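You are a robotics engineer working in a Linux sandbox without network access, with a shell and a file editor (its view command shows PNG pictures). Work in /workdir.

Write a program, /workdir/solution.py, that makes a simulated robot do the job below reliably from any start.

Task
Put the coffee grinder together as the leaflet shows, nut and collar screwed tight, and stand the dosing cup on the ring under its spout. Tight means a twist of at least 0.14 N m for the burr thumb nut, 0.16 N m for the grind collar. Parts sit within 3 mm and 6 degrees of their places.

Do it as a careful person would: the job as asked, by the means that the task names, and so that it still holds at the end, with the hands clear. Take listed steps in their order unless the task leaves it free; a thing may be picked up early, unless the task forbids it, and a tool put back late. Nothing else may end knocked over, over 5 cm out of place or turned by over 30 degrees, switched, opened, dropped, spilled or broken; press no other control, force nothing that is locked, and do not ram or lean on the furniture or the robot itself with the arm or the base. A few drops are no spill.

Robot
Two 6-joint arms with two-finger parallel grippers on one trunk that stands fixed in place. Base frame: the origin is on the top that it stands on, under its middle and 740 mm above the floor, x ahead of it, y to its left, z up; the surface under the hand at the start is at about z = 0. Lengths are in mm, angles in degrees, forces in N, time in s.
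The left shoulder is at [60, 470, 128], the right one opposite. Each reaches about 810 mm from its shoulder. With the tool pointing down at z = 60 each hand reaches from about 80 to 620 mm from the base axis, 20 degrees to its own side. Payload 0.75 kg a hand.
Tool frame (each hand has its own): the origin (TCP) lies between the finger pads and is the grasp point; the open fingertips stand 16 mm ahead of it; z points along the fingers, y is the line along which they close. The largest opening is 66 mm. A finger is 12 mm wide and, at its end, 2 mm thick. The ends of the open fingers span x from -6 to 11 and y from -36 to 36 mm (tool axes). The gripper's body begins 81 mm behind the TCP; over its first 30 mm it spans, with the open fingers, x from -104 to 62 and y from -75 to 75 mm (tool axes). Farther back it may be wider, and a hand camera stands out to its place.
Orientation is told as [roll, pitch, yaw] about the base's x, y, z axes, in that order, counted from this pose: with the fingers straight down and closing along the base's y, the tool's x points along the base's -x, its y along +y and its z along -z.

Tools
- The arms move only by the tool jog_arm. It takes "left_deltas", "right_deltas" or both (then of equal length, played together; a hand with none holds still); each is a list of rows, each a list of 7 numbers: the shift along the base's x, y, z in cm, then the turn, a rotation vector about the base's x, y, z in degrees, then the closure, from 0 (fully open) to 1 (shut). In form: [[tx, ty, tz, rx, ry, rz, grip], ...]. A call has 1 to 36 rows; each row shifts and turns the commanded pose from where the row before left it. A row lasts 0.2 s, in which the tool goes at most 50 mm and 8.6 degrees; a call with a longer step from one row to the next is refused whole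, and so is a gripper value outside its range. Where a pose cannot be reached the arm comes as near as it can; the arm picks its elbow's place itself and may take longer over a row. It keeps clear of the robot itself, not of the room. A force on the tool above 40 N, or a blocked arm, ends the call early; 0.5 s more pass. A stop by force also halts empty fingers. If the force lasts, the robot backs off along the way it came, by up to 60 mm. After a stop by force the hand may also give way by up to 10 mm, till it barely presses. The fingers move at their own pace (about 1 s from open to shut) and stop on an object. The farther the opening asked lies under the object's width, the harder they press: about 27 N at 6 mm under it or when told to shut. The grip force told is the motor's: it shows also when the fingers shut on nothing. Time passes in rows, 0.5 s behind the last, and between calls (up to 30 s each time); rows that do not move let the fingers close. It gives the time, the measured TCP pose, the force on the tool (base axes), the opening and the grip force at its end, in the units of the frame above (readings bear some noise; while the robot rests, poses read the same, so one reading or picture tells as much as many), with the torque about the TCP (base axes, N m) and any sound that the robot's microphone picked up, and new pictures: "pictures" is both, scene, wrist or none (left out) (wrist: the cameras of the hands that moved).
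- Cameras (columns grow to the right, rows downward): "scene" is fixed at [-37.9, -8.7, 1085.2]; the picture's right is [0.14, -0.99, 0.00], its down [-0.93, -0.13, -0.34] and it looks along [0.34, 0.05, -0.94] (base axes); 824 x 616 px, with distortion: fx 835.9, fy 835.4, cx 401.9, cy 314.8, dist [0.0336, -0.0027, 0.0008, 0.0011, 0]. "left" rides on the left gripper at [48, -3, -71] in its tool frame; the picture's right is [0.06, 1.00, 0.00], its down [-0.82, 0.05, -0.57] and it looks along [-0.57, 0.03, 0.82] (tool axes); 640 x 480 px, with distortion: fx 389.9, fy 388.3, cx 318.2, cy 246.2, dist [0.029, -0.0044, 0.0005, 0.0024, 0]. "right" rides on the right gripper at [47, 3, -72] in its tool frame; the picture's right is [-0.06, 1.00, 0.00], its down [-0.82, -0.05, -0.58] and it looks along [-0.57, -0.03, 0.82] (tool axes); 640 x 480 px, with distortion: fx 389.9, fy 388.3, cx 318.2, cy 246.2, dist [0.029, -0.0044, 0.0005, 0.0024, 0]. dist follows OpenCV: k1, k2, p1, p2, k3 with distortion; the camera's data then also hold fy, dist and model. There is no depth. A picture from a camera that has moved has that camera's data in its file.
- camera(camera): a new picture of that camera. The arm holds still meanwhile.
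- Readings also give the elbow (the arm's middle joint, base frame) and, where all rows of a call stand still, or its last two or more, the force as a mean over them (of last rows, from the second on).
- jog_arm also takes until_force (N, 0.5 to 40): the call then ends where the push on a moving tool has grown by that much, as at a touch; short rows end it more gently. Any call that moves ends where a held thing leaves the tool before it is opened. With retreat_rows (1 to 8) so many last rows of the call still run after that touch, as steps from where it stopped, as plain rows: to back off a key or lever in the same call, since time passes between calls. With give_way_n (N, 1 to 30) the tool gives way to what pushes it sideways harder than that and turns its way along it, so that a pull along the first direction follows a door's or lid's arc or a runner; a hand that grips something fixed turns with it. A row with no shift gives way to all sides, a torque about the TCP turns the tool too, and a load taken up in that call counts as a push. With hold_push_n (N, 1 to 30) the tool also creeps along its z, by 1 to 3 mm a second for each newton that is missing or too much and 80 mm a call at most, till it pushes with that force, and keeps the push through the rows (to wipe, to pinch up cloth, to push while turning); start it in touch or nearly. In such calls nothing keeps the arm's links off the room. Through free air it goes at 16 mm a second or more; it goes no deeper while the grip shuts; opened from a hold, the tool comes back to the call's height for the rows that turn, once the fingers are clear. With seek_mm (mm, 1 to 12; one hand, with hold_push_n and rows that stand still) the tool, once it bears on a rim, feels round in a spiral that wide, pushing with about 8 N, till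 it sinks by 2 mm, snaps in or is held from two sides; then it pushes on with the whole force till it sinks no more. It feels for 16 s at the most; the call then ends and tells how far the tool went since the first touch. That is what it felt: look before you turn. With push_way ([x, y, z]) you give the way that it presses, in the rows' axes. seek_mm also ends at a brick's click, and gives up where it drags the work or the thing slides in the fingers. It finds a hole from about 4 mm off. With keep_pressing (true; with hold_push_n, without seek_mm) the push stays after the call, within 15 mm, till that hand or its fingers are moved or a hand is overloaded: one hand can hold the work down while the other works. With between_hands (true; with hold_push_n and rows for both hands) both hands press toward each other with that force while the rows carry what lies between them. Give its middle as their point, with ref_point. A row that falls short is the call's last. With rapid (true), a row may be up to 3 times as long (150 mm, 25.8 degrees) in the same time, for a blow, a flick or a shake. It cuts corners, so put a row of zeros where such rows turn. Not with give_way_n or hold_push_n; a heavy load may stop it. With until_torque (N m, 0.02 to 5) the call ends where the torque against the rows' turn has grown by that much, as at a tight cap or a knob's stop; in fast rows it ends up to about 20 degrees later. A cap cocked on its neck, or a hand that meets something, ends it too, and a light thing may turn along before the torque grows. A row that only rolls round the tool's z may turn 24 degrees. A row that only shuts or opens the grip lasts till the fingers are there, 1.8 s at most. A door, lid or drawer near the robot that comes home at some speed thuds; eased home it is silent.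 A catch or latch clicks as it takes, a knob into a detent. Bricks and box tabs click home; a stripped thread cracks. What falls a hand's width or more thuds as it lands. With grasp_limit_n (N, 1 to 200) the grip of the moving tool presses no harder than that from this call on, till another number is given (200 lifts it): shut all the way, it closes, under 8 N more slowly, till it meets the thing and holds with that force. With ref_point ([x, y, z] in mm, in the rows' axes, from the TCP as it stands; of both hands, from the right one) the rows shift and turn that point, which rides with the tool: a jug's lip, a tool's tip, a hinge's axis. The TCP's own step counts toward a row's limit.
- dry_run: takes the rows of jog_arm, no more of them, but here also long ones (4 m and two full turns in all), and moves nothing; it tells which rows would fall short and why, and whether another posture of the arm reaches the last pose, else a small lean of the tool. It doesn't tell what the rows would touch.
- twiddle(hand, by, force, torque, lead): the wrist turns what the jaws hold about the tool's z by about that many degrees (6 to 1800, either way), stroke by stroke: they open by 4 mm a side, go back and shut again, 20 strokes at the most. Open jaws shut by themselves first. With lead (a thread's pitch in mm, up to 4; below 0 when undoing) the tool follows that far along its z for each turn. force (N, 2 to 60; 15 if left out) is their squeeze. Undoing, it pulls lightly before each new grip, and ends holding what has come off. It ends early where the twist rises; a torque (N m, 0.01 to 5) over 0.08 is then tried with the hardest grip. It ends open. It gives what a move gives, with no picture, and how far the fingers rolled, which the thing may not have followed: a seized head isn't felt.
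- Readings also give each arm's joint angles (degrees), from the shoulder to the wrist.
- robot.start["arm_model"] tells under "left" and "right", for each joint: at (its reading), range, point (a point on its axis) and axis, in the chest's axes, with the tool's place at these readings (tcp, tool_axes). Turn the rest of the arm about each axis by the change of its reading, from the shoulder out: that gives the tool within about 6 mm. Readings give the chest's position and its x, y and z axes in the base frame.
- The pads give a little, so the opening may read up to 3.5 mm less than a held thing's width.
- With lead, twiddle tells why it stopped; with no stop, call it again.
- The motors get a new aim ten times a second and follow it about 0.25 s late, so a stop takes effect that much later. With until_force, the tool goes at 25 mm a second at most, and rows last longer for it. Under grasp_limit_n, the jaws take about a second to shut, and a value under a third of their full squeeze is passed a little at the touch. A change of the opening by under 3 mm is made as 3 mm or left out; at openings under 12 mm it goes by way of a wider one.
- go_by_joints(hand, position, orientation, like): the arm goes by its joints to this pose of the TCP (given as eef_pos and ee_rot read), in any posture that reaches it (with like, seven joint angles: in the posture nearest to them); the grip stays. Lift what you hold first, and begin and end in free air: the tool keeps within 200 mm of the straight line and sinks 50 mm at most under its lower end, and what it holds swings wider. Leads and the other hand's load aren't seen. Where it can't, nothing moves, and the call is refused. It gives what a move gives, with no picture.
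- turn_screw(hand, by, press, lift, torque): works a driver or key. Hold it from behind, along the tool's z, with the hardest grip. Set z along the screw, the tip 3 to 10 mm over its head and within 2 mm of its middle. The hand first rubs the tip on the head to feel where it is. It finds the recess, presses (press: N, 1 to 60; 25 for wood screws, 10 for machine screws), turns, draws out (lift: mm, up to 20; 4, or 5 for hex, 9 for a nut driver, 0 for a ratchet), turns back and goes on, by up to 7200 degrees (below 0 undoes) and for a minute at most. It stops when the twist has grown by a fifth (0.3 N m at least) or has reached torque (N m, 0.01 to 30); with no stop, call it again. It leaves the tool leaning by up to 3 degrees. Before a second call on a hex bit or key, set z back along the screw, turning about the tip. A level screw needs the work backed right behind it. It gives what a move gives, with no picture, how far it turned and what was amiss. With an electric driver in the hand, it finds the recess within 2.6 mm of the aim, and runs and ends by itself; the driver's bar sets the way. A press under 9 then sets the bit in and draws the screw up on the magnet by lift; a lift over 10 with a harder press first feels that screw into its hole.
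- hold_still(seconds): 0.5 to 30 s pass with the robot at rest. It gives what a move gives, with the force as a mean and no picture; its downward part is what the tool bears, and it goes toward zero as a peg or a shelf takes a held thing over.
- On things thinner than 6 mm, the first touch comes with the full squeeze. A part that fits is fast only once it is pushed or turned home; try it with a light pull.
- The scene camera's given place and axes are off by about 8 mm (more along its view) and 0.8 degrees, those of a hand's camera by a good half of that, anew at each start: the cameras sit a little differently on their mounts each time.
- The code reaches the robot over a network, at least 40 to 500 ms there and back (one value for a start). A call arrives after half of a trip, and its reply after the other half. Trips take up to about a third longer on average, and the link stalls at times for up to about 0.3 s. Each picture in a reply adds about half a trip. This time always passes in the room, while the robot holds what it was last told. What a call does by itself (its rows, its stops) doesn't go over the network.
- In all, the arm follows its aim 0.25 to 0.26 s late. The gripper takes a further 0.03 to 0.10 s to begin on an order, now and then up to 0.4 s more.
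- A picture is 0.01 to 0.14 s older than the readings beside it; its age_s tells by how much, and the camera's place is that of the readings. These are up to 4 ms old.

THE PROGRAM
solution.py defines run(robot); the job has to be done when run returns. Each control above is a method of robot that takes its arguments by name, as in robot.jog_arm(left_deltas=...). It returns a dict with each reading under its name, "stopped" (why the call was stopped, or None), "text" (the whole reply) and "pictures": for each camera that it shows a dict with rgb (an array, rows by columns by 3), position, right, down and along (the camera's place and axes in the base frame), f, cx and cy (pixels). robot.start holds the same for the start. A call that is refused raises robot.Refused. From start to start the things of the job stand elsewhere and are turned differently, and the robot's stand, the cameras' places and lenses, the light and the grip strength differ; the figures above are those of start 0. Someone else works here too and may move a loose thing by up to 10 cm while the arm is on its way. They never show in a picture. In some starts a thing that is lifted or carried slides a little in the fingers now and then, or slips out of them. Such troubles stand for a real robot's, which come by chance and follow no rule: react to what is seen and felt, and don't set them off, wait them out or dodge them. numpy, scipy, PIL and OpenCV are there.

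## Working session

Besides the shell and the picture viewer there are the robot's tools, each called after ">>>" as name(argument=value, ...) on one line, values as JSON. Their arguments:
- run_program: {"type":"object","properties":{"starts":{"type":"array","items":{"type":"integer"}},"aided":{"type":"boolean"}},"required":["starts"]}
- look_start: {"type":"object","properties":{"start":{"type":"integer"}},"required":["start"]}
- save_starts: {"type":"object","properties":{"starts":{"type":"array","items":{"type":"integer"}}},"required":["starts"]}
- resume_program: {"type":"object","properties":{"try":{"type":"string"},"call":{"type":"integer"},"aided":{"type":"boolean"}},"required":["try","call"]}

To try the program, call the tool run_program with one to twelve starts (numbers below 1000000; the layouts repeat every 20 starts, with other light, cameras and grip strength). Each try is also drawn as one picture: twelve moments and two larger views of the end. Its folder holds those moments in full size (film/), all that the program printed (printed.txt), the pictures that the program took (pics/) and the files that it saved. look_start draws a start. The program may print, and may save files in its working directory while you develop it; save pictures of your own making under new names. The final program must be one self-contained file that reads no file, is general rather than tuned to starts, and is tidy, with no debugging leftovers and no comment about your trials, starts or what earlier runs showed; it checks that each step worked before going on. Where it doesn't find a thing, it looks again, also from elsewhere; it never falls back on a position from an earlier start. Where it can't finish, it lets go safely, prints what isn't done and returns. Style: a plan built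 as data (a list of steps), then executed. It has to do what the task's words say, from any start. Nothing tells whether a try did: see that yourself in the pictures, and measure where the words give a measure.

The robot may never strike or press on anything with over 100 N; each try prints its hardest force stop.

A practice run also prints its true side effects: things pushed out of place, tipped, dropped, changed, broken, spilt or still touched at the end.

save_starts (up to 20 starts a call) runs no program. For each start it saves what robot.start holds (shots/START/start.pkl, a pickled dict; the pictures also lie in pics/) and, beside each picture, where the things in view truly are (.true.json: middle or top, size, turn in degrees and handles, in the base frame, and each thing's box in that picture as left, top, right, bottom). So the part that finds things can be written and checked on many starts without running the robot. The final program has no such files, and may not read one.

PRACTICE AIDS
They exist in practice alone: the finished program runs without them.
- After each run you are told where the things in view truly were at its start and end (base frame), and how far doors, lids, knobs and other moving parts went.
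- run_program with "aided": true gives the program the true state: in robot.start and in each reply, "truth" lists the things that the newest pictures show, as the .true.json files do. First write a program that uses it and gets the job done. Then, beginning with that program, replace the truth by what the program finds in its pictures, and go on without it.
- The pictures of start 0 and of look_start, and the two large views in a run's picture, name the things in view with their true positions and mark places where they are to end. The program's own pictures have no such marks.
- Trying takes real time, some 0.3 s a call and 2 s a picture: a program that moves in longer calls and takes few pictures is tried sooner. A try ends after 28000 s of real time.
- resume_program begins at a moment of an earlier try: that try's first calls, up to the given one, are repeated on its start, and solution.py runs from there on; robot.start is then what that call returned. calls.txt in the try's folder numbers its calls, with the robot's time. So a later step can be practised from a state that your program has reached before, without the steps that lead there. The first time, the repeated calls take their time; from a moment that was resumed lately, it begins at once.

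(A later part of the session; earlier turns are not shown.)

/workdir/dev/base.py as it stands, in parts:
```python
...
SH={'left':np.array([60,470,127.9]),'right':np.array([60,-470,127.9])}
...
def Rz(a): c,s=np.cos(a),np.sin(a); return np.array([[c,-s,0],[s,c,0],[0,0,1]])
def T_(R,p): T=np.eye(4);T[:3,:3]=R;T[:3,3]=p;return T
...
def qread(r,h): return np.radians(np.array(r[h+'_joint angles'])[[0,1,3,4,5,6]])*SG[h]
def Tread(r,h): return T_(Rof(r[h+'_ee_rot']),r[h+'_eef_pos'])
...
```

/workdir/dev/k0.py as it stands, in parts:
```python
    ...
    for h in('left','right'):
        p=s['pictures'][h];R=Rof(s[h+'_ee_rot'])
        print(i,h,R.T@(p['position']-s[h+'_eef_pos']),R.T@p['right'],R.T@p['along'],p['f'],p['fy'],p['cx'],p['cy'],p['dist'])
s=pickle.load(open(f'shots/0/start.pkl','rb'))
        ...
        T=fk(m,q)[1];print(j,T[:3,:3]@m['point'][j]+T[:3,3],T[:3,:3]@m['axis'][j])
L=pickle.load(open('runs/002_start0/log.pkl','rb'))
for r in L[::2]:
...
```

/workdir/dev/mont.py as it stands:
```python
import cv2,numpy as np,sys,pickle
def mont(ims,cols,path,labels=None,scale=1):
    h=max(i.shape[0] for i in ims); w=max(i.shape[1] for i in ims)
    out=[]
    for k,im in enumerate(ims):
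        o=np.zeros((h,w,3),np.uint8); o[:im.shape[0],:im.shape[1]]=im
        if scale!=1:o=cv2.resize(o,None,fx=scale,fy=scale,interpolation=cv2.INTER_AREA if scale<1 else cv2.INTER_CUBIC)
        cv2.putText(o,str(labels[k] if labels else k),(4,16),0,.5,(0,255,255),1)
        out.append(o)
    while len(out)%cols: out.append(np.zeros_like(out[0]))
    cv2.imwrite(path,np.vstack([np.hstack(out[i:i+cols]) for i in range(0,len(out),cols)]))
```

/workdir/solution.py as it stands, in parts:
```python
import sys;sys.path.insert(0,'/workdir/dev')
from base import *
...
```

View /workdir/pics/a.png

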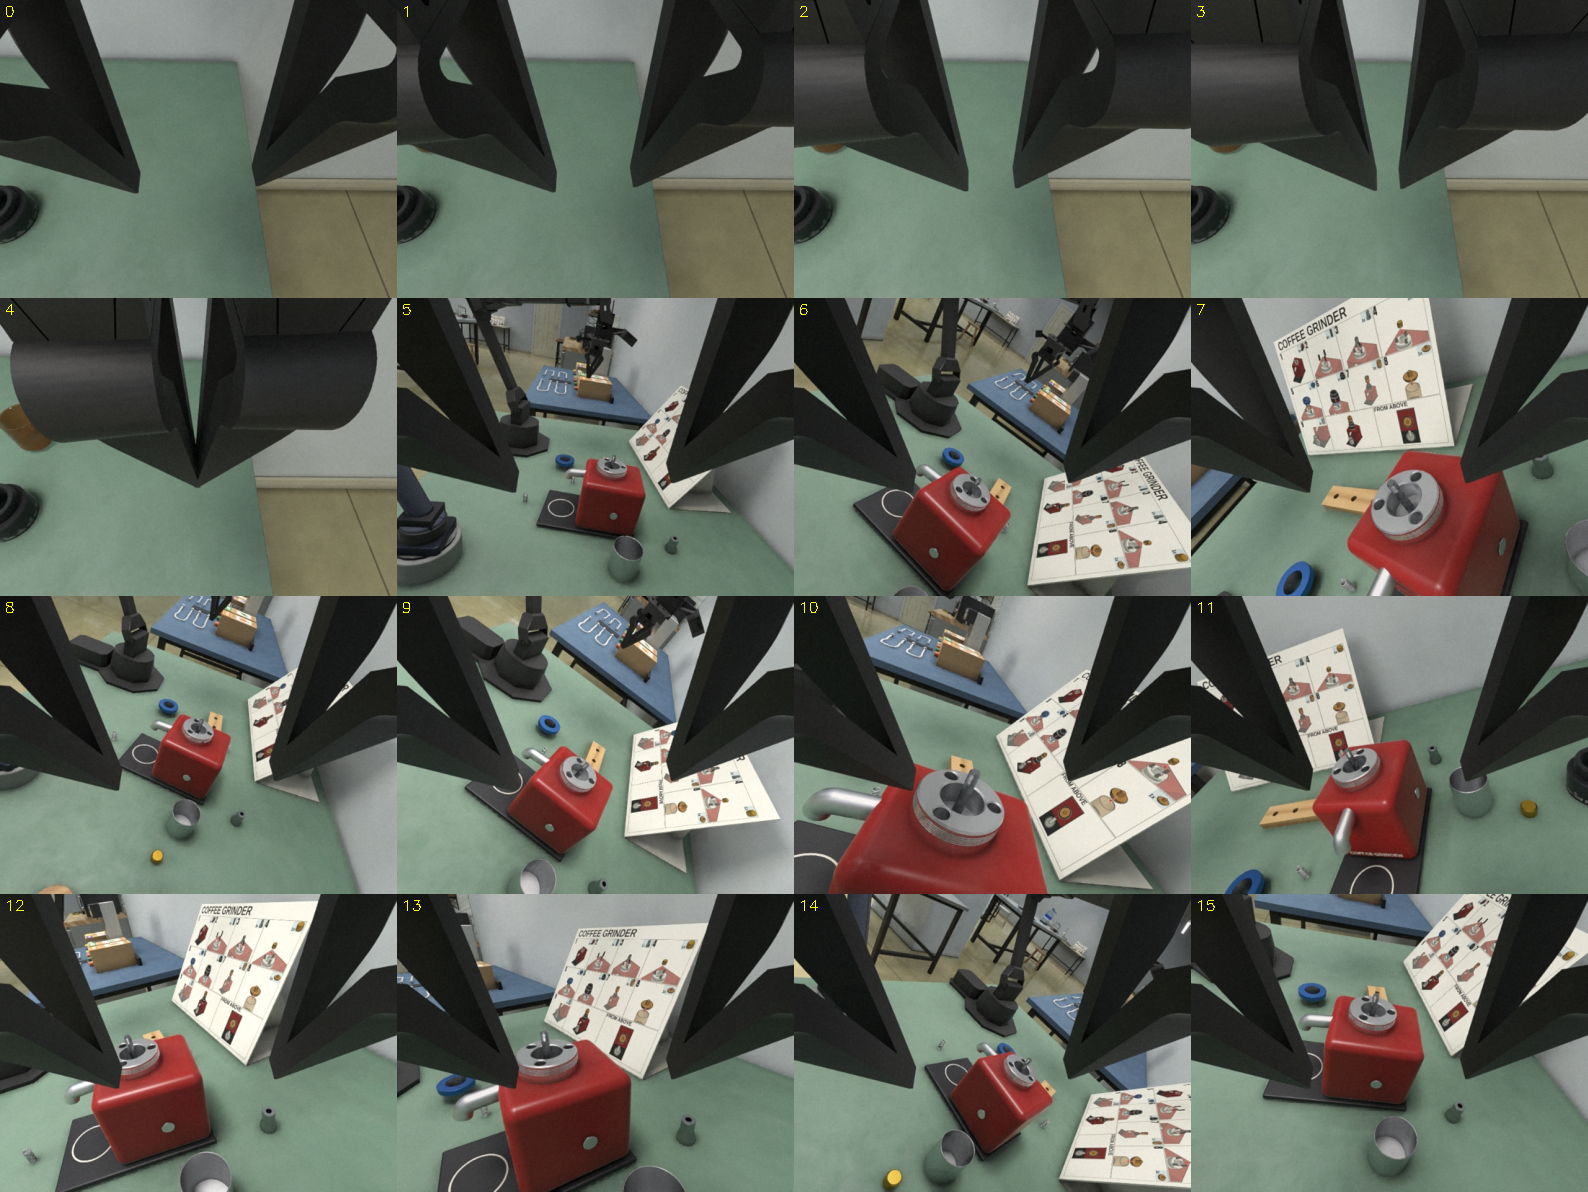

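```bash
cd /workdir; cat > dev/sfm.py <<'E'
import sys;sys.path.insert(0,'/workdir/dev')
from base import *
import scipy.sparse as sp, scipy.sparse.linalg as spl
def Tcam(p): 
    R=np.array([p['right'],p['down'],p['along']]).T;U,_,V=np.linalg.svd(R);return T_(U@V,p['position'])
def Kof(p): return np.array([[p['f'],0,p['cx']],[0,p['fy'],p['cy']],[0,0,1]])
def undist(p,uv): return cv2.undistortPoints(np.float64(uv).reshape(-1,1,2),Kof(p),np.array(p['dist'])).reshape(-1,2)
def skew(v):
    S=np.zeros(v.shape[:-1]+(3,3));S[...,0,1]=-v[...,2];S[...,0,2]=v[...,1];S[...,1,0]=v[...,2];S[...,1,2]=-v[...,0];S[...,2,0]=-v[...,1];S[...,2,1]=v[...,0];return S
def tri(Ts,xy):
    A=np.zeros((3,3));b=np.zeros(3)
    for T,x in zip(Ts,xy):
        d=T[:3,:3]@np.r_[x,1];d/=np.linalg.norm(d);M=np.eye(3)-np.outer(d,d);A+=M;b+=M@T[:3,3]
    return np.linalg.solve(A+1e-9*np.eye(3),b)
def sfm(run):
    s,L=pickle.load(open(run+'/log.pkl','rb'))
    V=[l for l in L if l['r'].get('pictures') and l['r'][l['h']+'_width']>64]
    sift=cv2.SIFT_create(2500,contrastThreshold=.02);F=[]
    masks={}
    for h in SH:
        m=np.median([l['r']['pictures'][h]['rgb'].max(2) for l in V if l['h']==h],0)
        m=cv2.dilate((m<62).astype(np.uint8),np.ones((13,13)));masks[h]=(1-m)*255
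    for l in V:
        p=l['r']['pictures'][l['h']];k,d=sift.detectAndCompute(cv2.cvtColor(p['rgb'],cv2.COLOR_RGB2GRAY),masks[l['h']])
        d=np.sqrt(d/d.sum(1,keepdims=True));F.append((undist(p,[a.pt for a in k]),d))
    T0=[Tcam(l['r']['pictures'][l['h']]) for l in V]
    tracks=[]
    for i in range(len(V)):
        for j in range(i):
            if T0[i][:3,2]@T0[j][:3,2]<.5:continue
            S=F[i][1]@F[j][1].T;a=S.argmax(1);D=np.sqrt(np.maximum(2-2*np.partition(S,-2,1)[:,-2:],0));ok=(D[:,1]<.8*D[:,0])&(S.argmax(0)[a]==np.arange(len(a)))
            I=np.nonzero(ok)[0];J=a[ok]
            if len(I)<20:continue
            E,m=cv2.findEssentialMat(F[i][0][I],F[j][0][J],np.eye(3),cv2.RANSAC,.999,1.2/390)
            if m is None or m.sum()<18:continue
            m=m.ravel()>0;I=I[m];J=J[m]
            sel=np.random.permutation(len(I))[:60]
            for x,y in zip(I[sel],J[sel]):tracks.append((i,j,F[i][0][x],F[j][0][y]))
    I=np.array([t[0] for t in tracks]);J=np.array([t[1] for t in tracks]);A=np.c_[[t[2] for t in tracks],np.ones(len(I))];B=np.c_[[t[3] for t in tracks],np.ones(len(I))]
    T=np.array(T0);n=len(T)
    def res(Ti,Tj):
        a=np.einsum('nij,nj->ni',Ti[:,:3,:3],A);b=np.einsum('nij,nj->ni',Tj[:,:3,:3],B);t=Tj[:,:3,3]-Ti[:,:3,3]
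        u=np.cross(t,b);v=np.cross(t,a)
        u2=np.einsum('nji,nj->ni',Ti[:,:3,:3],u)[:,:2];v2=np.einsum('nji,nj->ni',Tj[:,:3,:3],v)[:,:2]
        return 390*(a*u).sum(1)/np.sqrt((u2**2).sum(1)+(v2**2).sum(1)+1e-6)
    def pert(T,d):
        U=T.copy();U[:,:3,:3]=Rot.from_rotvec(d[:,3:]).as_matrix()@T[:,:3,:3];U[:,:3,3]+=d[:,:3];return U
    far=np.linalg.norm(T[I,:3,3]-T[J,:3,3],axis=1)>40
    for sc in [30,20,10,10,5,5,3,3,2,2,1,1,1,.7,.7,.7,.7,.7]:
        r=res(T[I],T[J]);w=far/(1+(r/sc)**2)**2/sc**2/3
        Jm=np.zeros((len(I),12))
        for k in range(6):
            d=np.zeros((n,6));d[:,k]=e=1e-2 if k<3 else 1e-5;U=pert(T,d)
            Jm[:,k]=(res(U[I],T[J])-r)/e;Jm[:,6+k]=(res(T[I],U[J])-r)/e
        Js=sp.csr_matrix((Jm.ravel(),(np.repeat(np.arange(len(I)),12),np.c_[I[:,None]*6+np.arange(6),J[:,None]*6+np.arange(6)].ravel())),shape=(len(I),6*n))
        H=(Js.T@sp.diags(w)@Js).toarray();g=Js.T@(w*r)
        pw=np.tile([1/15**2]*3+[1/.08**2]*3,n);dev=np.array([np.r_[a[:3,3]-b[:3,3],Rot.from_matrix(a[:3,:3]@b[:3,:3].T).as_rotvec()] for a,b in zip(T,T0)]).ravel()
        T=pert(T,-np.linalg.solve(H+np.diag(pw),g+pw*dev).reshape(n,6))
    r=res(T[I],T[J]);C=np.sqrt(np.diag(np.linalg.inv(H+np.diag(pw)))).reshape(n,6)
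    cnt=np.bincount(np.r_[I,J],np.tile(abs(r)<1,2),n)
    print(run,len(I),np.median(abs(r)),(abs(r)<1).mean())
    pickle.dump((s,V,T,cnt),open(run+'/sfm.pkl','wb'))
    return V,T,T0,cnt
if __name__=='__main__':
    for run in sys.argv[1:]:
        V,T,T0,cnt=sfm(run)
    for l,a,b,c in list(zip(V,T,T0,cnt))[::3]:
        print(l['h'][0],np.degrees(qread(l['r'],l['h'])).round(),a[:3,3]-b[:3,3],Rot.from_matrix(a[:3,:3]@b[:3,:3].T).as_rotvec(degrees=True),c)
E
time python3 dev/sfm.py runs/004_start0 runs/004_start4 runs/004_start8
```

```text
runs/004_start0 21866 0.22408929175151238 0.9160340254276045
runs/004_start4 27249 0.23679181942125085 0.9179419428235899
runs/004_start8 36268 0.20173844175019956 0.9277048637917724
r [  5. -28. 106.   1. 103.   6.] [0. 0. 0.] [0. 0. 0.] 35.0
r [ 52. -32. 101.  10.  81. -33.] [4.23 1.07 7.68] [-1.38 -1.68  3.02] 1415.0
r [ 51. -10.  74.  -1.  95. -50.] [3.98 4.5  6.56] [-1.7  -0.86  3.33] 1198.0
r [ 85.  11.  71. -16.  77.  85.] [-10.46  -0.98   7.32] [-0.77 -1.16  4.05] 1181.0
r [  36.  -12.   95.   25.   67. -101.] [1.44 2.66 4.01] [-2.06 -1.85  2.97] 1279.0
r [72.  3. 85. 12. 64. 80.] [-8.94 -1.18  5.59] [-0.12 -1.84  3.53] 877.0
r [ 81.  26.  34. -12. 105.  87.] [-8.43  1.88  6.03] [-0.73 -0.62  3.39] 582.0
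r [ 44.  25.  33.  21. 100. -41.] [ 0.98  1.14 -1.63] [-1.02 -1.24  2.6 ] 1322.0
r [ 50.   3.  70.  12.  76. -85.] [1.5 3.7 3.3] [-1.57 -1.72  3.02] 1457.0
r [ 76.   2.  76.  -4.  66. 107.] [-9.96  1.59  6.04] [-0.79 -2.01  3.31] 1177.0
r [ 67. -14.  92. -20.  66. -27.] [-1.6   2.55  8.34] [-2.24 -1.49  3.6 ] 1799.0
r [ 64.  18.  43.   2. 100.  37.] [-4.57  0.31  1.96] [-0.74 -0.97  3.26] 1696.0
l [-83. -21. 115.  23.  55. -97.] [ 6.18 -6.72 -2.83] [ 3.45 -2.63 -1.86] 453.0
l [ -73.    6.   78.   11.   82. -123.] [ 6.34 -4.17 -3.16] [ 3.84 -1.09 -2.19] 1882.0
l [-54.  -6.  81.  -0. 108. -12.] [ 1.42 -0.02 -1.32] [ 3.95  1.15 -2.15] 191.0
l [ -70.  -21.  119.   19.   55. -132.] [ 5.74 -5.56  1.78] [ 4.07 -1.02 -2.84] 1356.0
l [-53. -14.  82.  -5. 107.  -9.] [ 2.59  1.23 -2.76] [ 3.91  0.81 -1.85] 357.0
l [-61. -36. 102.   9.  95.   3.] [ 6.5   2.53 -2.57] [ 4.38  0.61 -1.04] 1086.0
l [-36. -23. 108. -14.  61. 114.] [  6.24  -0.6  -12.4 ] [ 5.63  1.28 -3.1 ] 353.0
l [ -70.  -27.  106.   12.   74. -121.] [10.2  -6.35 -4.26] [ 4.19 -1.2  -1.6 ] 1582.0
l [-43. -41. 111. -10.  94.  12.] [ 2.85  1.84 -2.98] [ 4.53  1.3  -2.24] 595.0
l [-62. -49. 112.  17.  80.  43.] [10.93  4.84 -4.73] [ 4.85  0.46 -0.22] 503.0
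l [-49. -26.  99. -11.  98.  -4.] [ 3.26  0.96 -1.95] [ 4.23  0.91 -2.49] 483.0
real	2m33.988s
user	4m17.108s
sys	0m3.765s
```

```bash
cd /workdir; cat > dev/k1.py <<'E'
import sys;sys.path.insert(0,'/workdir/dev')
from sfm import *
from scipy.optimize import least_squares
def ex(d): return T_(Rot.from_rotvec(d[3:]).as_matrix(),d[:3])
def lg(T): return np.r_[T[:3,3],Rot.from_matrix(T[:3,:3]).as_rotvec()]
MOUNT={}
for h,sg in(('left',1),('right',-1)):
    MOUNT[h]=None
def grav(h,q):
    T,P,A=fk(h,q,True)
    pts=[(P[1]+P[2])/2,(P[2]+P[3])/2+0,P[3]+T[:3,2]*80+T[:3,0]*-10];m=[.9,.9,.9];dep=[2,4,6]
    return np.array([sum(np.cross(p-P[j],[0,0,-9.81*mm])@A[j]/1000 for p,mm,d in zip(pts,m,dep) if j<d) for j in range(6)])
def load(run):
    s,V,T,cnt=pickle.load(open(run+'/sfm.pkl','rb'));_,L=pickle.load(open(run+'/log.pkl','rb'))
    D=[];ts=[l['r']['t'] for l in L]
    for h in SH:
        M=[lg(np.linalg.inv(Tread(l['r'],h))@Tcam(l['r']['pictures'][h])) for l in V if l['h']==h];MOUNT[h]=ex(np.mean(M,0))
    for l,t,c in zip(V,T,cnt):
        if c<500:continue
        h=l['h'];q=ik(h,Tread(l['r'],h));k=ts.index(l['r']['t']);qp=ik(h,Tread(L[k-1]['r'],h))
        D.append((h,q,t,np.tanh((q-qp)/.02),grav(h,q)))
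    return D
def fit(D,use,show=False):
    names=[('G',7)]+[(h+u,n) for h in SH for u,n in [('off',6),('mount',6),('sag',6),('back',6),('base',6),('gsign',6),('gain',6),('ecc',12)] if u in use]
    def un(x):
        P={};i=0
        for k,n in names:P[k]=x[i:i+n];i+=n
        return P
    def f(x):
        P=un(x);r=[];z=np.zeros(12);G=ex(P['G'][:6]*[1,1,1,.01,.01,.01])
        for h,q,t,sg,g in D:
            get=lambda k,n=6:P.get(h+k,z[:n])
            qq=q+np.radians(get('off')+get('sag')*g+get('back')*sg+get('gsign')*np.tanh(g/.05)+get('gain')*q+get('ecc',12)[:6]*np.sin(q)+get('ecc',12)[6:]*np.cos(q))
            u=[1,1,1,np.pi/180,np.pi/180,np.pi/180];B=T_(np.eye(3),SH[h])
            U=G@B@ex(get('base')*u)@np.linalg.inv(B)@fk(h,qq)@MOUNT[h]@ex(get('mount')*u)
            r.append(np.r_[U[:3,3]*(1+P['G'][6]/100)-t[:3,3],Rot.from_matrix(U[:3,:3]@t[:3,:3].T).as_rotvec(degrees=True)*5])
        return np.r_[np.ravel(r),x*.05]
    o=least_squares(f,np.zeros(sum(n for _,n in names)),loss='soft_l1',max_nfev=8)
    r=o.fun[:6*len(D)].reshape(-1,6);print(use,'rms mm',r[:,:3].std(0),'deg',r[:,3:].std(0)/5)
    if show:
        for k,v in un(o.x).items():print('    ',k,v)
if __name__=='__main__':
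  for run in sys.argv[1:]:
    D=load(run);print(run,len(D))
    fit(D,['off','mount']);fit(D,['off','mount','sag'],1);fit(D,['off','mount','sag','back'],1);fit(D,['off','mount','sag','base'])
  print(MOUNT)
E
export OMP_NUM_THREADS=1; time python3 dev/k1.py runs/004_start0 runs/004_start4 runs/004_start8
```

```text
runs/004_start0 35
['off', 'mount'] rms mm [0.47 0.39 0.57] deg [0.07 0.07 0.07]
['off', 'mount', 'sag'] rms mm [1.82 3.13 1.74] deg [0.14 0.12 0.22]
     G [ 0.19 -0.11 -0.25  0.49 -0.41  0.08 -0.21]
     leftoff [ 0.78 -0.1  -0.06 -0.19 -0.27 -0.1 ]
     leftmount [ 0.37  0.58  0.64 -0.1  -0.11 -0.58]
     leftsag [-0.    0.06  0.08 -0.45 -0.05 -0.02]
     rightoff [-0.38 -0.4  -0.26  1.09 -0.07 -0.04]
     rightmount [ 0.27  0.67 -0.07  0.23  0.17 -0.2 ]
     rightsag [-0.    0.05 -0.03 -0.3   0.39 -0.03]
['off', 'mount', 'sag', 'back'] rms mm [2.01 3.33 1.95] deg [0.17 0.12 0.18]
     G [-0.01 -0.08 -0.08  0.43 -0.18  0.12 -0.14]
     leftoff [ 0.47 -0.03 -0.02 -0.01 -0.24 -0.28]
     leftmount [ 0.13  0.19  0.2  -0.09 -0.04 -0.51]
     leftsag [-0.    0.05  0.04 -0.14 -0.05 -0.02]
     leftback [-0.27 -0.04 -0.05  0.01  0.    0.01]
     rightoff [-0.1  -0.46 -0.09  0.85  0.08  0.04]
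     rightmount [ 0.08  0.22 -0.04  0.19  0.09  0.02]
     rightsag [-0.    0.06 -0.09 -0.13  0.08 -0.01]
     rightback [-0.    0.16  0.19  0.05 -0.11  0.  ]
['off', 'mount', 'sag', 'base'] rms mm [1.35 2.08 1.36] deg [0.11 0.11 0.18]
runs/004_start4 51
['off', 'mount'] rms mm [3.68 1.38 3.7 ] deg [0.58 0.27 0.49]
['off', 'mount', 'sag'] rms mm [3.73 1.33 3.55] deg [0.55 0.27 0.42]
     G [ 12.91  -6.55 -17.07  -1.34  -4.74   0.75   2.35]
     leftoff [ 0.97  0.34 -0.21 -1.31  1.83  1.77]
     leftmount [ 3.54  5.01  6.11 -0.44  0.04 -1.35]
     leftsag [ 0.    0.07 -0.12  2.34 -1.43  4.97]
     rightoff [-1.28 -0.7  -0.05  5.24  0.2  -0.78]
     rightmount [-1.91 -1.01  5.85  0.41 -1.08  0.2 ]
     rightsag [ 0.    0.04  0.08 -0.91  0.05  2.22]
['off', 'mount', 'sag', 'back'] rms mm [3.52 1.49 3.32] deg [0.53 0.31 0.42]
     G [ 1.07 -2.67 -5.49 -0.78 -1.72  0.48  0.86]
     leftoff [ 0.75  0.18  0.33 -0.1   0.53  1.42]
     leftmount [ 2.32  2.53  4.01 -0.25 -0.17 -0.73]
     leftsag [-0.    0.08 -0.23  1.35 -0.76  0.65]
     leftback [ 0.04  0.03  0.03  0.   -0.01 -0.11]
     rightoff [-1.51 -1.04 -2.38  3.74 -0.07 -1.54]
     rightmount [-2.72 -1.21  2.89  0.35 -1.2   0.04]
     rightsag [ 0.    0.11  0.68 -1.7  -0.37  0.56]
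     rightback [ 0.04 -0.1  -0.25  0.1  -0.13  0.12]
['off', 'mount', 'sag', 'base'] rms mm [0.52 0.48 0.59] deg [0.16 0.09 0.04]
runs/004_start8 51
['off', 'mount'] rms mm [3.01 3.15 2.8 ] deg [0.37 0.2  0.37]
['off', 'mount', 'sag'] rms mm [3.15 3.32 2.74] deg [0.42 0.26 0.4 ]
     G [-0.08 -0.67  0.83  0.04  0.48 -0.37  0.44]
     leftoff [-1.01  0.95  0.29  2.35  1.81  0.32]
     leftmount [-0.98 -0.27  0.07  0.92 -0.84  0.8 ]
     leftsag [ 0.   -0.03  0.02 -0.31  0.13 -0.04]
     rightoff [ 1.44  0.17  0.02 -1.07  0.51 -1.51]
     rightmount [-0.41 -0.03 -0.91  0.23  0.89 -0.82]
     rightsag [-0.    0.02 -0.18  0.64  0.14  0.04]
['off', 'mount', 'sag', 'back'] rms mm [2.69 3.31 2.76] deg [0.46 0.22 0.45]
     G [-0.21 -0.81  1.1  -0.02  0.76 -0.35  0.26]
     leftoff [-1.23  1.14  0.27  2.55  2.37  0.35]
     leftmount [-1.35 -0.42 -0.    0.51 -0.86  1.19]
     leftsag [-0.   -0.09  0.06 -0.38  0.31 -0.02]
     leftback [-0.03 -0.    0.03  0.18  0.02  0.32]
     rightoff [ 1.47  0.18 -0.02 -1.18  0.63 -1.46]
     rightmount [-0.31 -0.15 -1.08  0.19  0.86 -0.86]
     rightsag [ 0.    0.01 -0.2   0.63  0.15  0.08]
     rightback [ 0.18  0.09  0.05  0.05 -0.02 -0.  ]
['off', 'mount', 'sag', 'base'] rms mm [2.7  3.31 2.87] deg [0.57 0.44 0.36]
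{'left': array([[  0.06,  -0.82,  -0.57,  47.48],
       [  1.  ,   0.05,   0.03,  -2.97],
       [  0.  ,  -0.57,   0.82, -72.35],
       [  0.  ,   0.  ,   0.  ,   1.  ]]), 'right': array([[ -0.06,  -0.82,  -0.57,  47.62],
       [  1.  ,  -0.05,  -0.04,   2.96],
       [  0.  ,  -0.58,   0.82, -71.76],
       [  0.  ,   0.  ,   0.  ,   1.  ]])}
real	0m24.776s
user	0m24.227s
sys	0m0.334s
```

```bash
cd /workdir; python3 - <<'E'
s=open('dev/k1.py').read()
s=s.replace("""    o=least_squares(f,np.zeros(sum(n for _,n in names)),loss='soft_l1',max_nfev=8)
""","""    class o:pass
    x=np.zeros(sum(n for _,n in names))
    for it in range(6):
        r=f(x)
        if it in(0,1,3):J=np.array([(f(x+e*1e-4)-r)/1e-4 for e in np.eye(len(x))]).T
        w=1/np.sqrt(1+r**2) if it else np.ones(len(r));x=x-np.linalg.solve(J.T@(J*w[:,None]),J.T@(w*r))
    o.x=x;o.fun=f(x)
""").replace("fit(D,['off','mount']);","fit(D,['off','mount'],1);").replace("'back'],1)","'back'])").replace("  print(MOUNT)\n","").replace("'base'])","'base'],1)")
open('dev/k1.py','w').write(s)
E
export OMP_NUM_THREADS=1; time python3 dev/k1.py runs/004_start0 runs/004_start4 runs/004_start8
```

```text
runs/004_start0 35
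['off', 'mount'] rms mm [0.47 0.39 0.55] deg [0.07 0.07 0.07]
     G [  5.27  -0.06 -11.53   0.2   -2.06   0.11   1.19]
     leftoff [ 0.32  0.05 -0.31 -0.64  0.98  0.4 ]
     leftmount [ 2.42  3.81  6.01  0.04  0.6  -1.51]
     rightoff [-0.19 -0.13 -0.17  1.68  0.02  0.71]
     rightmount [ 1.59  4.96 -1.35  0.37  0.48 -0.38]
['off', 'mount', 'sag'] rms mm [0.42 0.32 0.42] deg [0.07 0.06 0.07]
     G [  5.17  -0.57 -12.16   0.12  -2.04  -0.02   1.23]
     leftoff [ 0.3  -0.14  0.18 -0.57  0.93  0.43]
     leftmount [ 2.59  4.24  5.69  0.08  0.65 -1.6 ]
     leftsag [ 0.    0.03 -0.12 -0.18  0.41 -0.38]
     rightoff [-0.18  0.04  0.36  1.72  0.06  0.7 ]
     rightmount [ 1.62  5.16 -1.36  0.4   0.5  -0.43]
     rightsag [ 0.   -0.03 -0.14 -0.26 -0.31 -0.12]
['off', 'mount', 'sag', 'back'] rms mm [0.34 0.33 0.37] deg [0.07 0.05 0.07]
['off', 'mount', 'sag', 'base'] rms mm [0.29 0.31 0.37] deg [0.06 0.05 0.06]
     G [ 1.07  0.3  -5.03  0.25  1.77 -0.07  0.74]
     leftoff [ 0.1   0.12 -0.36 -0.58  0.88  0.11]
     leftmount [ 1.96  3.58  6.49  0.11  0.53 -1.46]
     leftsag [ 0.    0.04 -0.01  0.02  0.44 -0.08]
     leftbase [ 0.61  1.97 -2.38 -0.18 -2.33  0.1 ]
     rightoff [-0.06  0.18 -0.2   1.68  0.02  0.71]
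     rightmount [ 1.64  4.85 -1.15  0.41  0.49 -0.43]
     rightsag [ 0.   -0.   -0.02  0.03 -0.01  0.3 ]
     rightbase [ 0.55 -1.68 -2.52  0.16 -2.29 -0.06]
runs/004_start4 51
['off', 'mount'] rms mm [3.62 1.4  3.64] deg [0.58 0.28 0.48]
     G [ 11.03  -6.41 -18.61  -1.5   -4.74   0.96   2.63]
     leftoff [ 1.02  1.05 -1.16 -1.07  1.5   1.96]
     leftmount [ 3.72  5.46  5.86 -0.26 -0.22 -1.44]
     rightoff [-1.53 -0.55  0.22  5.49  0.38 -0.88]
     rightmount [-2.04 -1.02  6.54  0.32 -1.14  0.16]
['off', 'mount', 'sag'] rms mm [3.65 1.38 3.48] deg [0.55 0.26 0.41]
     G [ 11.05  -6.07 -16.68  -1.32  -4.4    0.77   2.46]
     leftoff [ 0.87  0.43 -0.13 -1.19  1.68  1.75]
     leftmount [ 3.57  5.06  6.16 -0.39  0.07 -1.35]
     leftsag [ 0.    0.06 -0.15  2.26 -1.35  5.42]
     rightoff [-1.32 -0.79 -0.18  5.1   0.21 -0.87]
     rightmount [-2.05 -1.26  6.25  0.41 -1.12  0.2 ]
     rightsag [ 0.    0.05  0.11 -0.98  0.08  2.63]
['off', 'mount', 'sag', 'back'] rms mm [3.62 1.4  3.42] deg [0.54 0.25 0.4 ]
['off', 'mount', 'sag', 'base'] rms mm [0.44 0.43 0.52] deg [0.07 0.07 0.05]
     G [-0.58 -1.93  2.05  2.58 -1.49  5.16  0.89]
     leftoff [-1.33 -0.3  -0.83  3.   -2.02  1.66]
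     leftmount [ 2.09 -2.01 13.01  0.54  0.23  0.12]
     leftsag [0.   0.09 0.17 0.47 0.29 0.57]
     leftbase [-1.16  6.08  1.34 -1.82  4.67 -1.33]
     rightoff [-1.75  0.25  1.23  6.56  0.03  0.08]
     rightmount [-0.5   1.63  1.03  0.44 -0.6   0.16]
     rightsag [ 0.   -0.01 -0.27 -0.29  0.18 -0.02]
     rightbase [ 0.52 -8.28  0.76 -2.62 -3.57 -1.75]
runs/004_start8 51
['off', 'mount'] rms mm [0.66 0.52 0.72] deg [0.12 0.13 0.08]
     G [-6.15 -1.18 17.51 -0.48  3.44 -1.36 -1.92]
     leftoff [-0.59  0.04  0.39  3.8   2.56 -0.62]
     leftmount [-3.65 -6.68 -0.5   0.14 -1.51  1.83]
     rightoff [ 1.52  0.67 -0.15 -1.95 -1.23 -2.64]
     rightmount [-1.97  0.22 -8.16  0.02  0.58 -0.78]
['off', 'mount', 'sag'] rms mm [0.57 0.48 0.71] deg [0.12 0.1  0.07]
     G [-5.5  -0.97 18.89 -0.37  3.39 -1.36 -2.07]
     leftoff [-0.56 -0.16  0.73  3.79  2.33 -0.54]
     leftmount [-3.48 -7.45  0.39  0.08 -1.55  1.74]
     leftsag [ 0.    0.03 -0.06  0.75  1.11 -1.08]
     rightoff [ 1.53  0.51 -0.81 -1.94 -1.19 -2.64]
     rightmount [-1.98 -0.12 -7.88 -0.    0.58 -0.78]
     rightsag [ 0.    0.03  0.17  0.32 -0.06  0.87]
['off', 'mount', 'sag', 'back'] rms mm [0.56 0.46 0.7 ] deg [0.12 0.1  0.07]
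['off', 'mount', 'sag', 'base'] rms mm [0.37 0.45 0.63] deg [0.06 0.08 0.06]
     G [-0.55 -1.42  8.99 -0.29 -1.71 -0.94 -1.68]
     leftoff [-0.29 -0.6   0.59  4.06  2.29 -0.19]
     leftmount [-2.99 -6.5  -0.6  -0.03 -1.51  1.71]
     leftsag [ 0.    0.   -0.03  0.2   0.92 -0.94]
     leftbase [-0.17 -2.81  3.96  0.19  3.65 -0.29]
     rightoff [ 0.65  0.24 -0.27 -1.85 -1.09 -2.63]
     rightmount [-2.    0.72 -8.97 -0.01  0.58 -0.73]
     rightsag [ 0.    0.01  0.06  0.03 -0.26  0.56]
     rightbase [-0.23  1.34  4.42 -0.35  2.93  0.65]
real	0m9.836s
user	0m9.639s
sys	0m0.168s
```

```bash
cd /workdir
python3 -c "
import sys;sys.path.insert(0,'dev')
from mont import *
s,L=pickle.load(open('runs/004_start8/log.pkl','rb'))
P=[l['r']['pictures'][l['h']]['rgb'][::-1,::-1,::-1] for l in L if l['r'].get('pictures')]
z=lambda im,k:cv2.resize(np.ascontiguousarray(im),None,fx=k,fy=k,interpolation=cv2.INTER_CUBIC)
g=lambda im:(255*(im/255.)**.45).astype(np.uint8)
mont([z(P[13][240:450,0:350],2.2),z(P[16][215:425,70:420],2.2),z(g(P[0][130:340,0:350]),2.2),z(g(P[3][130:340,150:500]),2.2)],2,'pics/a.png')
"
```

```text
(no output)
```

View /workdir/pics/a.png

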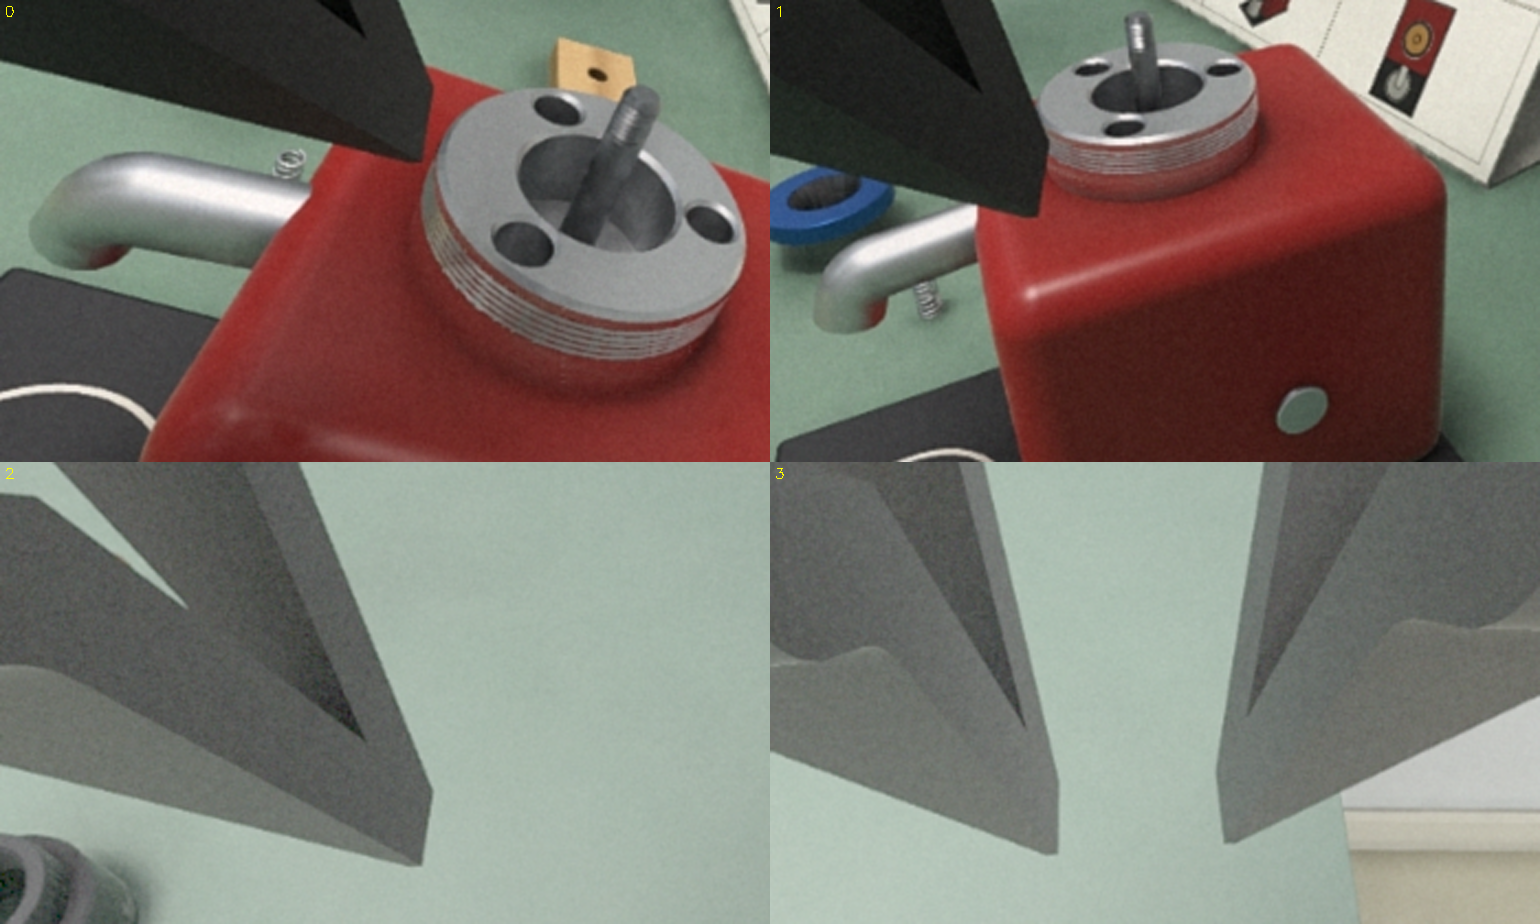

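```bash
cd /workdir; cat > dev/vis.py <<'E'
import sys;sys.path.insert(0,'/workdir/dev')
from base import *
def unit(v): return v/np.maximum(np.linalg.norm(v,axis=-1,keepdims=True),1e-9)
def inv(T): return T_(T[:3,:3].T,-T[:3,:3].T@T[:3,3])
def apply(T,P): return np.asarray(P)@T[:3,:3].T+T[:3,3]
def ex(d): return T_(cv2.Rodrigues(np.float64(d[3:]))[0],d[:3])
def lg(T): return np.r_[T[:3,3],Rot.from_matrix(T[:3,:3]).as_rotvec()]
def shift(*p): return T_(np.eye(3),p)
class Pic:
    def __init__(s,p):
        s.rgb=p['rgb'];s.f=np.array([p['f'],p['fy']]);s.c=np.array([p['cx'],p['cy']]);s.k=np.array(p['dist'])
        U,_,V=np.linalg.svd(np.array([p['right'],p['down'],p['along']]).T);s.told=T_(U@V,p['position'])
        s.tone=np.log(cv2.GaussianBlur(s.rgb.astype(np.float32),(0,0),.7)+30)
        s.free=np.ones(s.rgb.shape[:2],np.uint8)
    def project(s,P):
        z=np.maximum(P[...,2],1.);x=np.clip(P[...,0]/z,-2,2);y=np.clip(P[...,1]/z,-2,2);r=x*x+y*y;k=s.k;g=1+k[0]*r+k[1]*r*r
        return np.stack([x*g+2*k[2]*x*y+k[3]*(r+2*x*x),y*g+k[2]*(r+2*y*y)+2*k[3]*x*y],-1)*s.f+s.c
    def ray(s,uv):
        K=np.array([[s.f[0],0,s.c[0]],[0,s.f[1],s.c[1]],[0,0,1]]);xy=cv2.undistortPoints(np.float64(uv).reshape(-1,1,2),K,s.k).reshape(-1,2)
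        return unit(np.c_[xy,np.ones(len(xy))])
    def usable(s,uv):
        h,w=s.free.shape;i=np.rint(uv).astype(int);ok=(i[...,0]>2)&(i[...,0]<w-3)&(i[...,1]>2)&(i[...,1]<h-3)
        return ok&(s.free[i[...,1].clip(0,h-1),i[...,0].clip(0,w-1)]>0)
    def edges(s,uv,n,reach,keep=4):
        t=np.arange(-reach-2,reach+2.1);G=uv[:,None]+t[:,None]*n[:,None];al=n[:,None,::-1]*[1,-1]
        prof=sum(cv2.remap(s.tone,np.float32(G+k*al),None,cv2.INTER_LINEAR,borderMode=cv2.BORDER_REPLICATE) for k in(-1.5,0,1.5))/3
        g=np.sqrt(((prof[:,2:]-prof[:,:-2])**2).mean(2))/2
        a,b,c=g[:,:-2],g[:,1:-1],g[:,2:];pk=(b>a)&(b>=c)&s.usable(G[:,2:-2])
        off=t[2:-2]+np.where(pk,.5*(a-c)/np.minimum(a-2*b+c,-1e-9),0);st=b*pk
        o=np.argsort(-st*np.exp(-.5*(off/reach)**2),1)[:,:keep]
        return np.take_along_axis(off,o,1),np.take_along_axis(st,o,1)
def circle(c,r,n):
    a=(np.arange(n)+.5)*2*np.pi/n;u=np.c_[np.cos(a),np.sin(a),0*a]
    return c+r*u,np.c_[-u[:,1],u[:,0],0*a]
def segment(a,b,n):
    a=np.array(a,float);b=np.array(b,float);return a+(b-a)*((np.arange(n)+.5)/n)[:,None],np.tile(unit(b-a),(n,1))
def flanks(c,r0,z0,r1,z1,eye,n):
    e=eye-c;nr,nz=z1-z0,r0-r1;k=(nr*r0+nz*(z0-e[2]))/(nr*max(np.hypot(e[0],e[1]),1e-6));out=[]
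    for sg in(1,-1):
        a=np.arctan2(e[1],e[0])+sg*np.arccos(np.clip(k,-1,1));u=np.array([np.cos(a),np.sin(a),0])
        P,D=segment(c+r0*u+[0,0,z0],c+r1*u+[0,0,z1],n)
        out.append((P if abs(k)<1 else P*np.nan,D))
    return out
def boxedges(c,half,rad,eye,n):
    out=[];h=np.array(half)-rad
    for ax in range(3):
        i,j=(ax+1)%3,(ax+2)%3
        for si in(-1,1):
            for sj in(-1,1):
                m=np.array(c,float);m[i]+=si*h[i];m[j]+=sj*h[j];e=eye-m;d=np.hypot(e[i],e[j]);got=np.full(3,np.nan)
                for sg in(1,-1):
                    a=np.arctan2(e[j],e[i])+sg*np.arccos(min(rad/d,1))
                    if np.cos(a)*si>0 and np.sin(a)*sj>0: got=m.copy();got[i]+=rad*np.cos(a);got[j]+=rad*np.sin(a)
                u=np.eye(3)[ax];P,D=segment(-h[ax]*u,h[ax]*u,n[ax]);out.append((P+got,D))
    return out
def boxdist(P,c,half,rad):
    q=abs(P-c)-(np.array(half)-rad);return np.linalg.norm(np.maximum(q,0),axis=-1)+np.minimum(q.max(-1),0)-rad
STEPS=np.cumsum(np.linspace(.6,6,60))
def visible(P,eye,inside):
    ok=np.isfinite(P[:,0]);Q=P[ok];ok[ok]=~inside(Q[:,None]+STEPS[:,None]*unit(eye-Q)[:,None]).any(1);return ok
def normals(pic,T,P,D):
    uv=pic.project(apply(T,P));t=unit(pic.project(apply(T,P+.1*D))-uv);return uv,t[:,::-1]*[1,-1]
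def draw(pic,uv,k=1,im=None,col=(0,255,255)):
    if im is None: im=cv2.resize(np.ascontiguousarray(pic.rgb[...,::-1]),None,fx=k,fy=k,interpolation=cv2.INTER_CUBIC)
    for u in uv:
        if np.isfinite(u).all():cv2.circle(im,tuple(np.rint(((u+.5)*k-.5)*8).astype(int).tolist()),7,col,-1,cv2.LINE_AA,3)
    return im
E
cat > dev/g0.py <<'E'
from vis import *
from mont import mont
G0=dict(ph=8,bx=55,by=60,cy=40,top=135,rad=8,sy=40,sr=32,sz=152,br=17,pr=6,pc=24.5,ry=-62,rr=30,rw=1,hr=4)
def gmodel(g,eye):
    c=np.array([0,g['sy'],0.]);F={}
    F['plate']=boxedges([0,0,g['ph']/2],[62,107,g['ph']/2],g.get('prad',2),eye,(12,20,1))
    F['body']=boxedges([0,g['cy'],(g['top']+g['ph'])/2],[g['bx'],g['by'],(g['top']-g['ph'])/2],g['rad'],eye,(14,14,14))
    F['seat']=[circle(c+[0,0,g['sz']],g['sr'],60)]
    F['bore']=[circle(c+[0,0,g['sz']],g['br'],36)]
    F['pock']=[circle(c+[g['pc']*np.cos(a),g['pc']*np.sin(a),g['sz']],g['pr'],16) for a in np.radians([90,210,330])]
    F['ring']=[circle([0,g['ry'],g['ph']],g['rr']+s*g['rw'],40) for s in(1,-1)]
    F['shaft']=flanks(c,g['hr'],g['sz']-5,g['hr'],168,eye,6)
    P=np.vstack([p for v in F.values() for p,d in v]);D=np.vstack([d for v in F.values() for p,d in v]);K=np.concatenate([[k]*len(p) for k,v in F.items() for p,d in v])
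    def inside(Q):
        r=np.hypot(Q[...,0],Q[...,1]-g['sy'])
        return (boxdist(Q,[0,0,g['ph']/2],[62,107,g['ph']/2],2)<-.3)|(boxdist(Q,[0,g['cy'],(g['top']+g['ph'])/2],[g['bx'],g['by'],(g['top']-g['ph'])/2],g['rad'])<-.3)|((r<g['sr']-.3)&(r>g['br'])&(Q[...,2]<g['sz']-.3)&(Q[...,2]>0))|((r<g['hr']-.3)&(Q[...,2]<170)&(Q[...,2]>0))|(boxdist(Q,[0,-45,102],[12,30,14],10)<0)
    return P,D,K,inside
def loadrun(run,minc=500):
    s,V,T,cnt=pickle.load(open(run+'/sfm.pkl','rb'));out=[];masks={}
    for h in SH:
        m=np.median([l['r']['pictures'][h]['rgb'].max(2) for l in V if l['h']==h],0)
        masks[h]=1-cv2.dilate((m<62).astype(np.uint8),np.ones((9,9)))
    for l,t,c in zip(V,T,cnt):
        if c<minc:continue
        p=Pic(l['r']['pictures'][l['h']]);p.free=masks[l['h']];p.T=t;p.h=l['h'];p.r=l['r'];out.append(p)
    g=[t for t in s['truth'] if t['name']=='coffee grinder'][0]
    return out,T_(Rz(np.radians(g['yaw'])),[*g['centre'][:2],0]),s
if __name__=='__main__':
    pics,G,s=loadrun('runs/004_start0');ims=[]
    for p in pics[::4][:6]:
        T=inv(p.T)@G;eye=inv(T)[:3,3];P,D,K,ins=gmodel(G0,eye);ok=visible(P,eye,ins)
        ims.append(draw(p,p.project(apply(T,P[ok])))[::-1,::-1])
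    mont(ims,3,'pics/a.png',scale=.85)
E
python3 dev/g0.py
```

```text
(no output)
```

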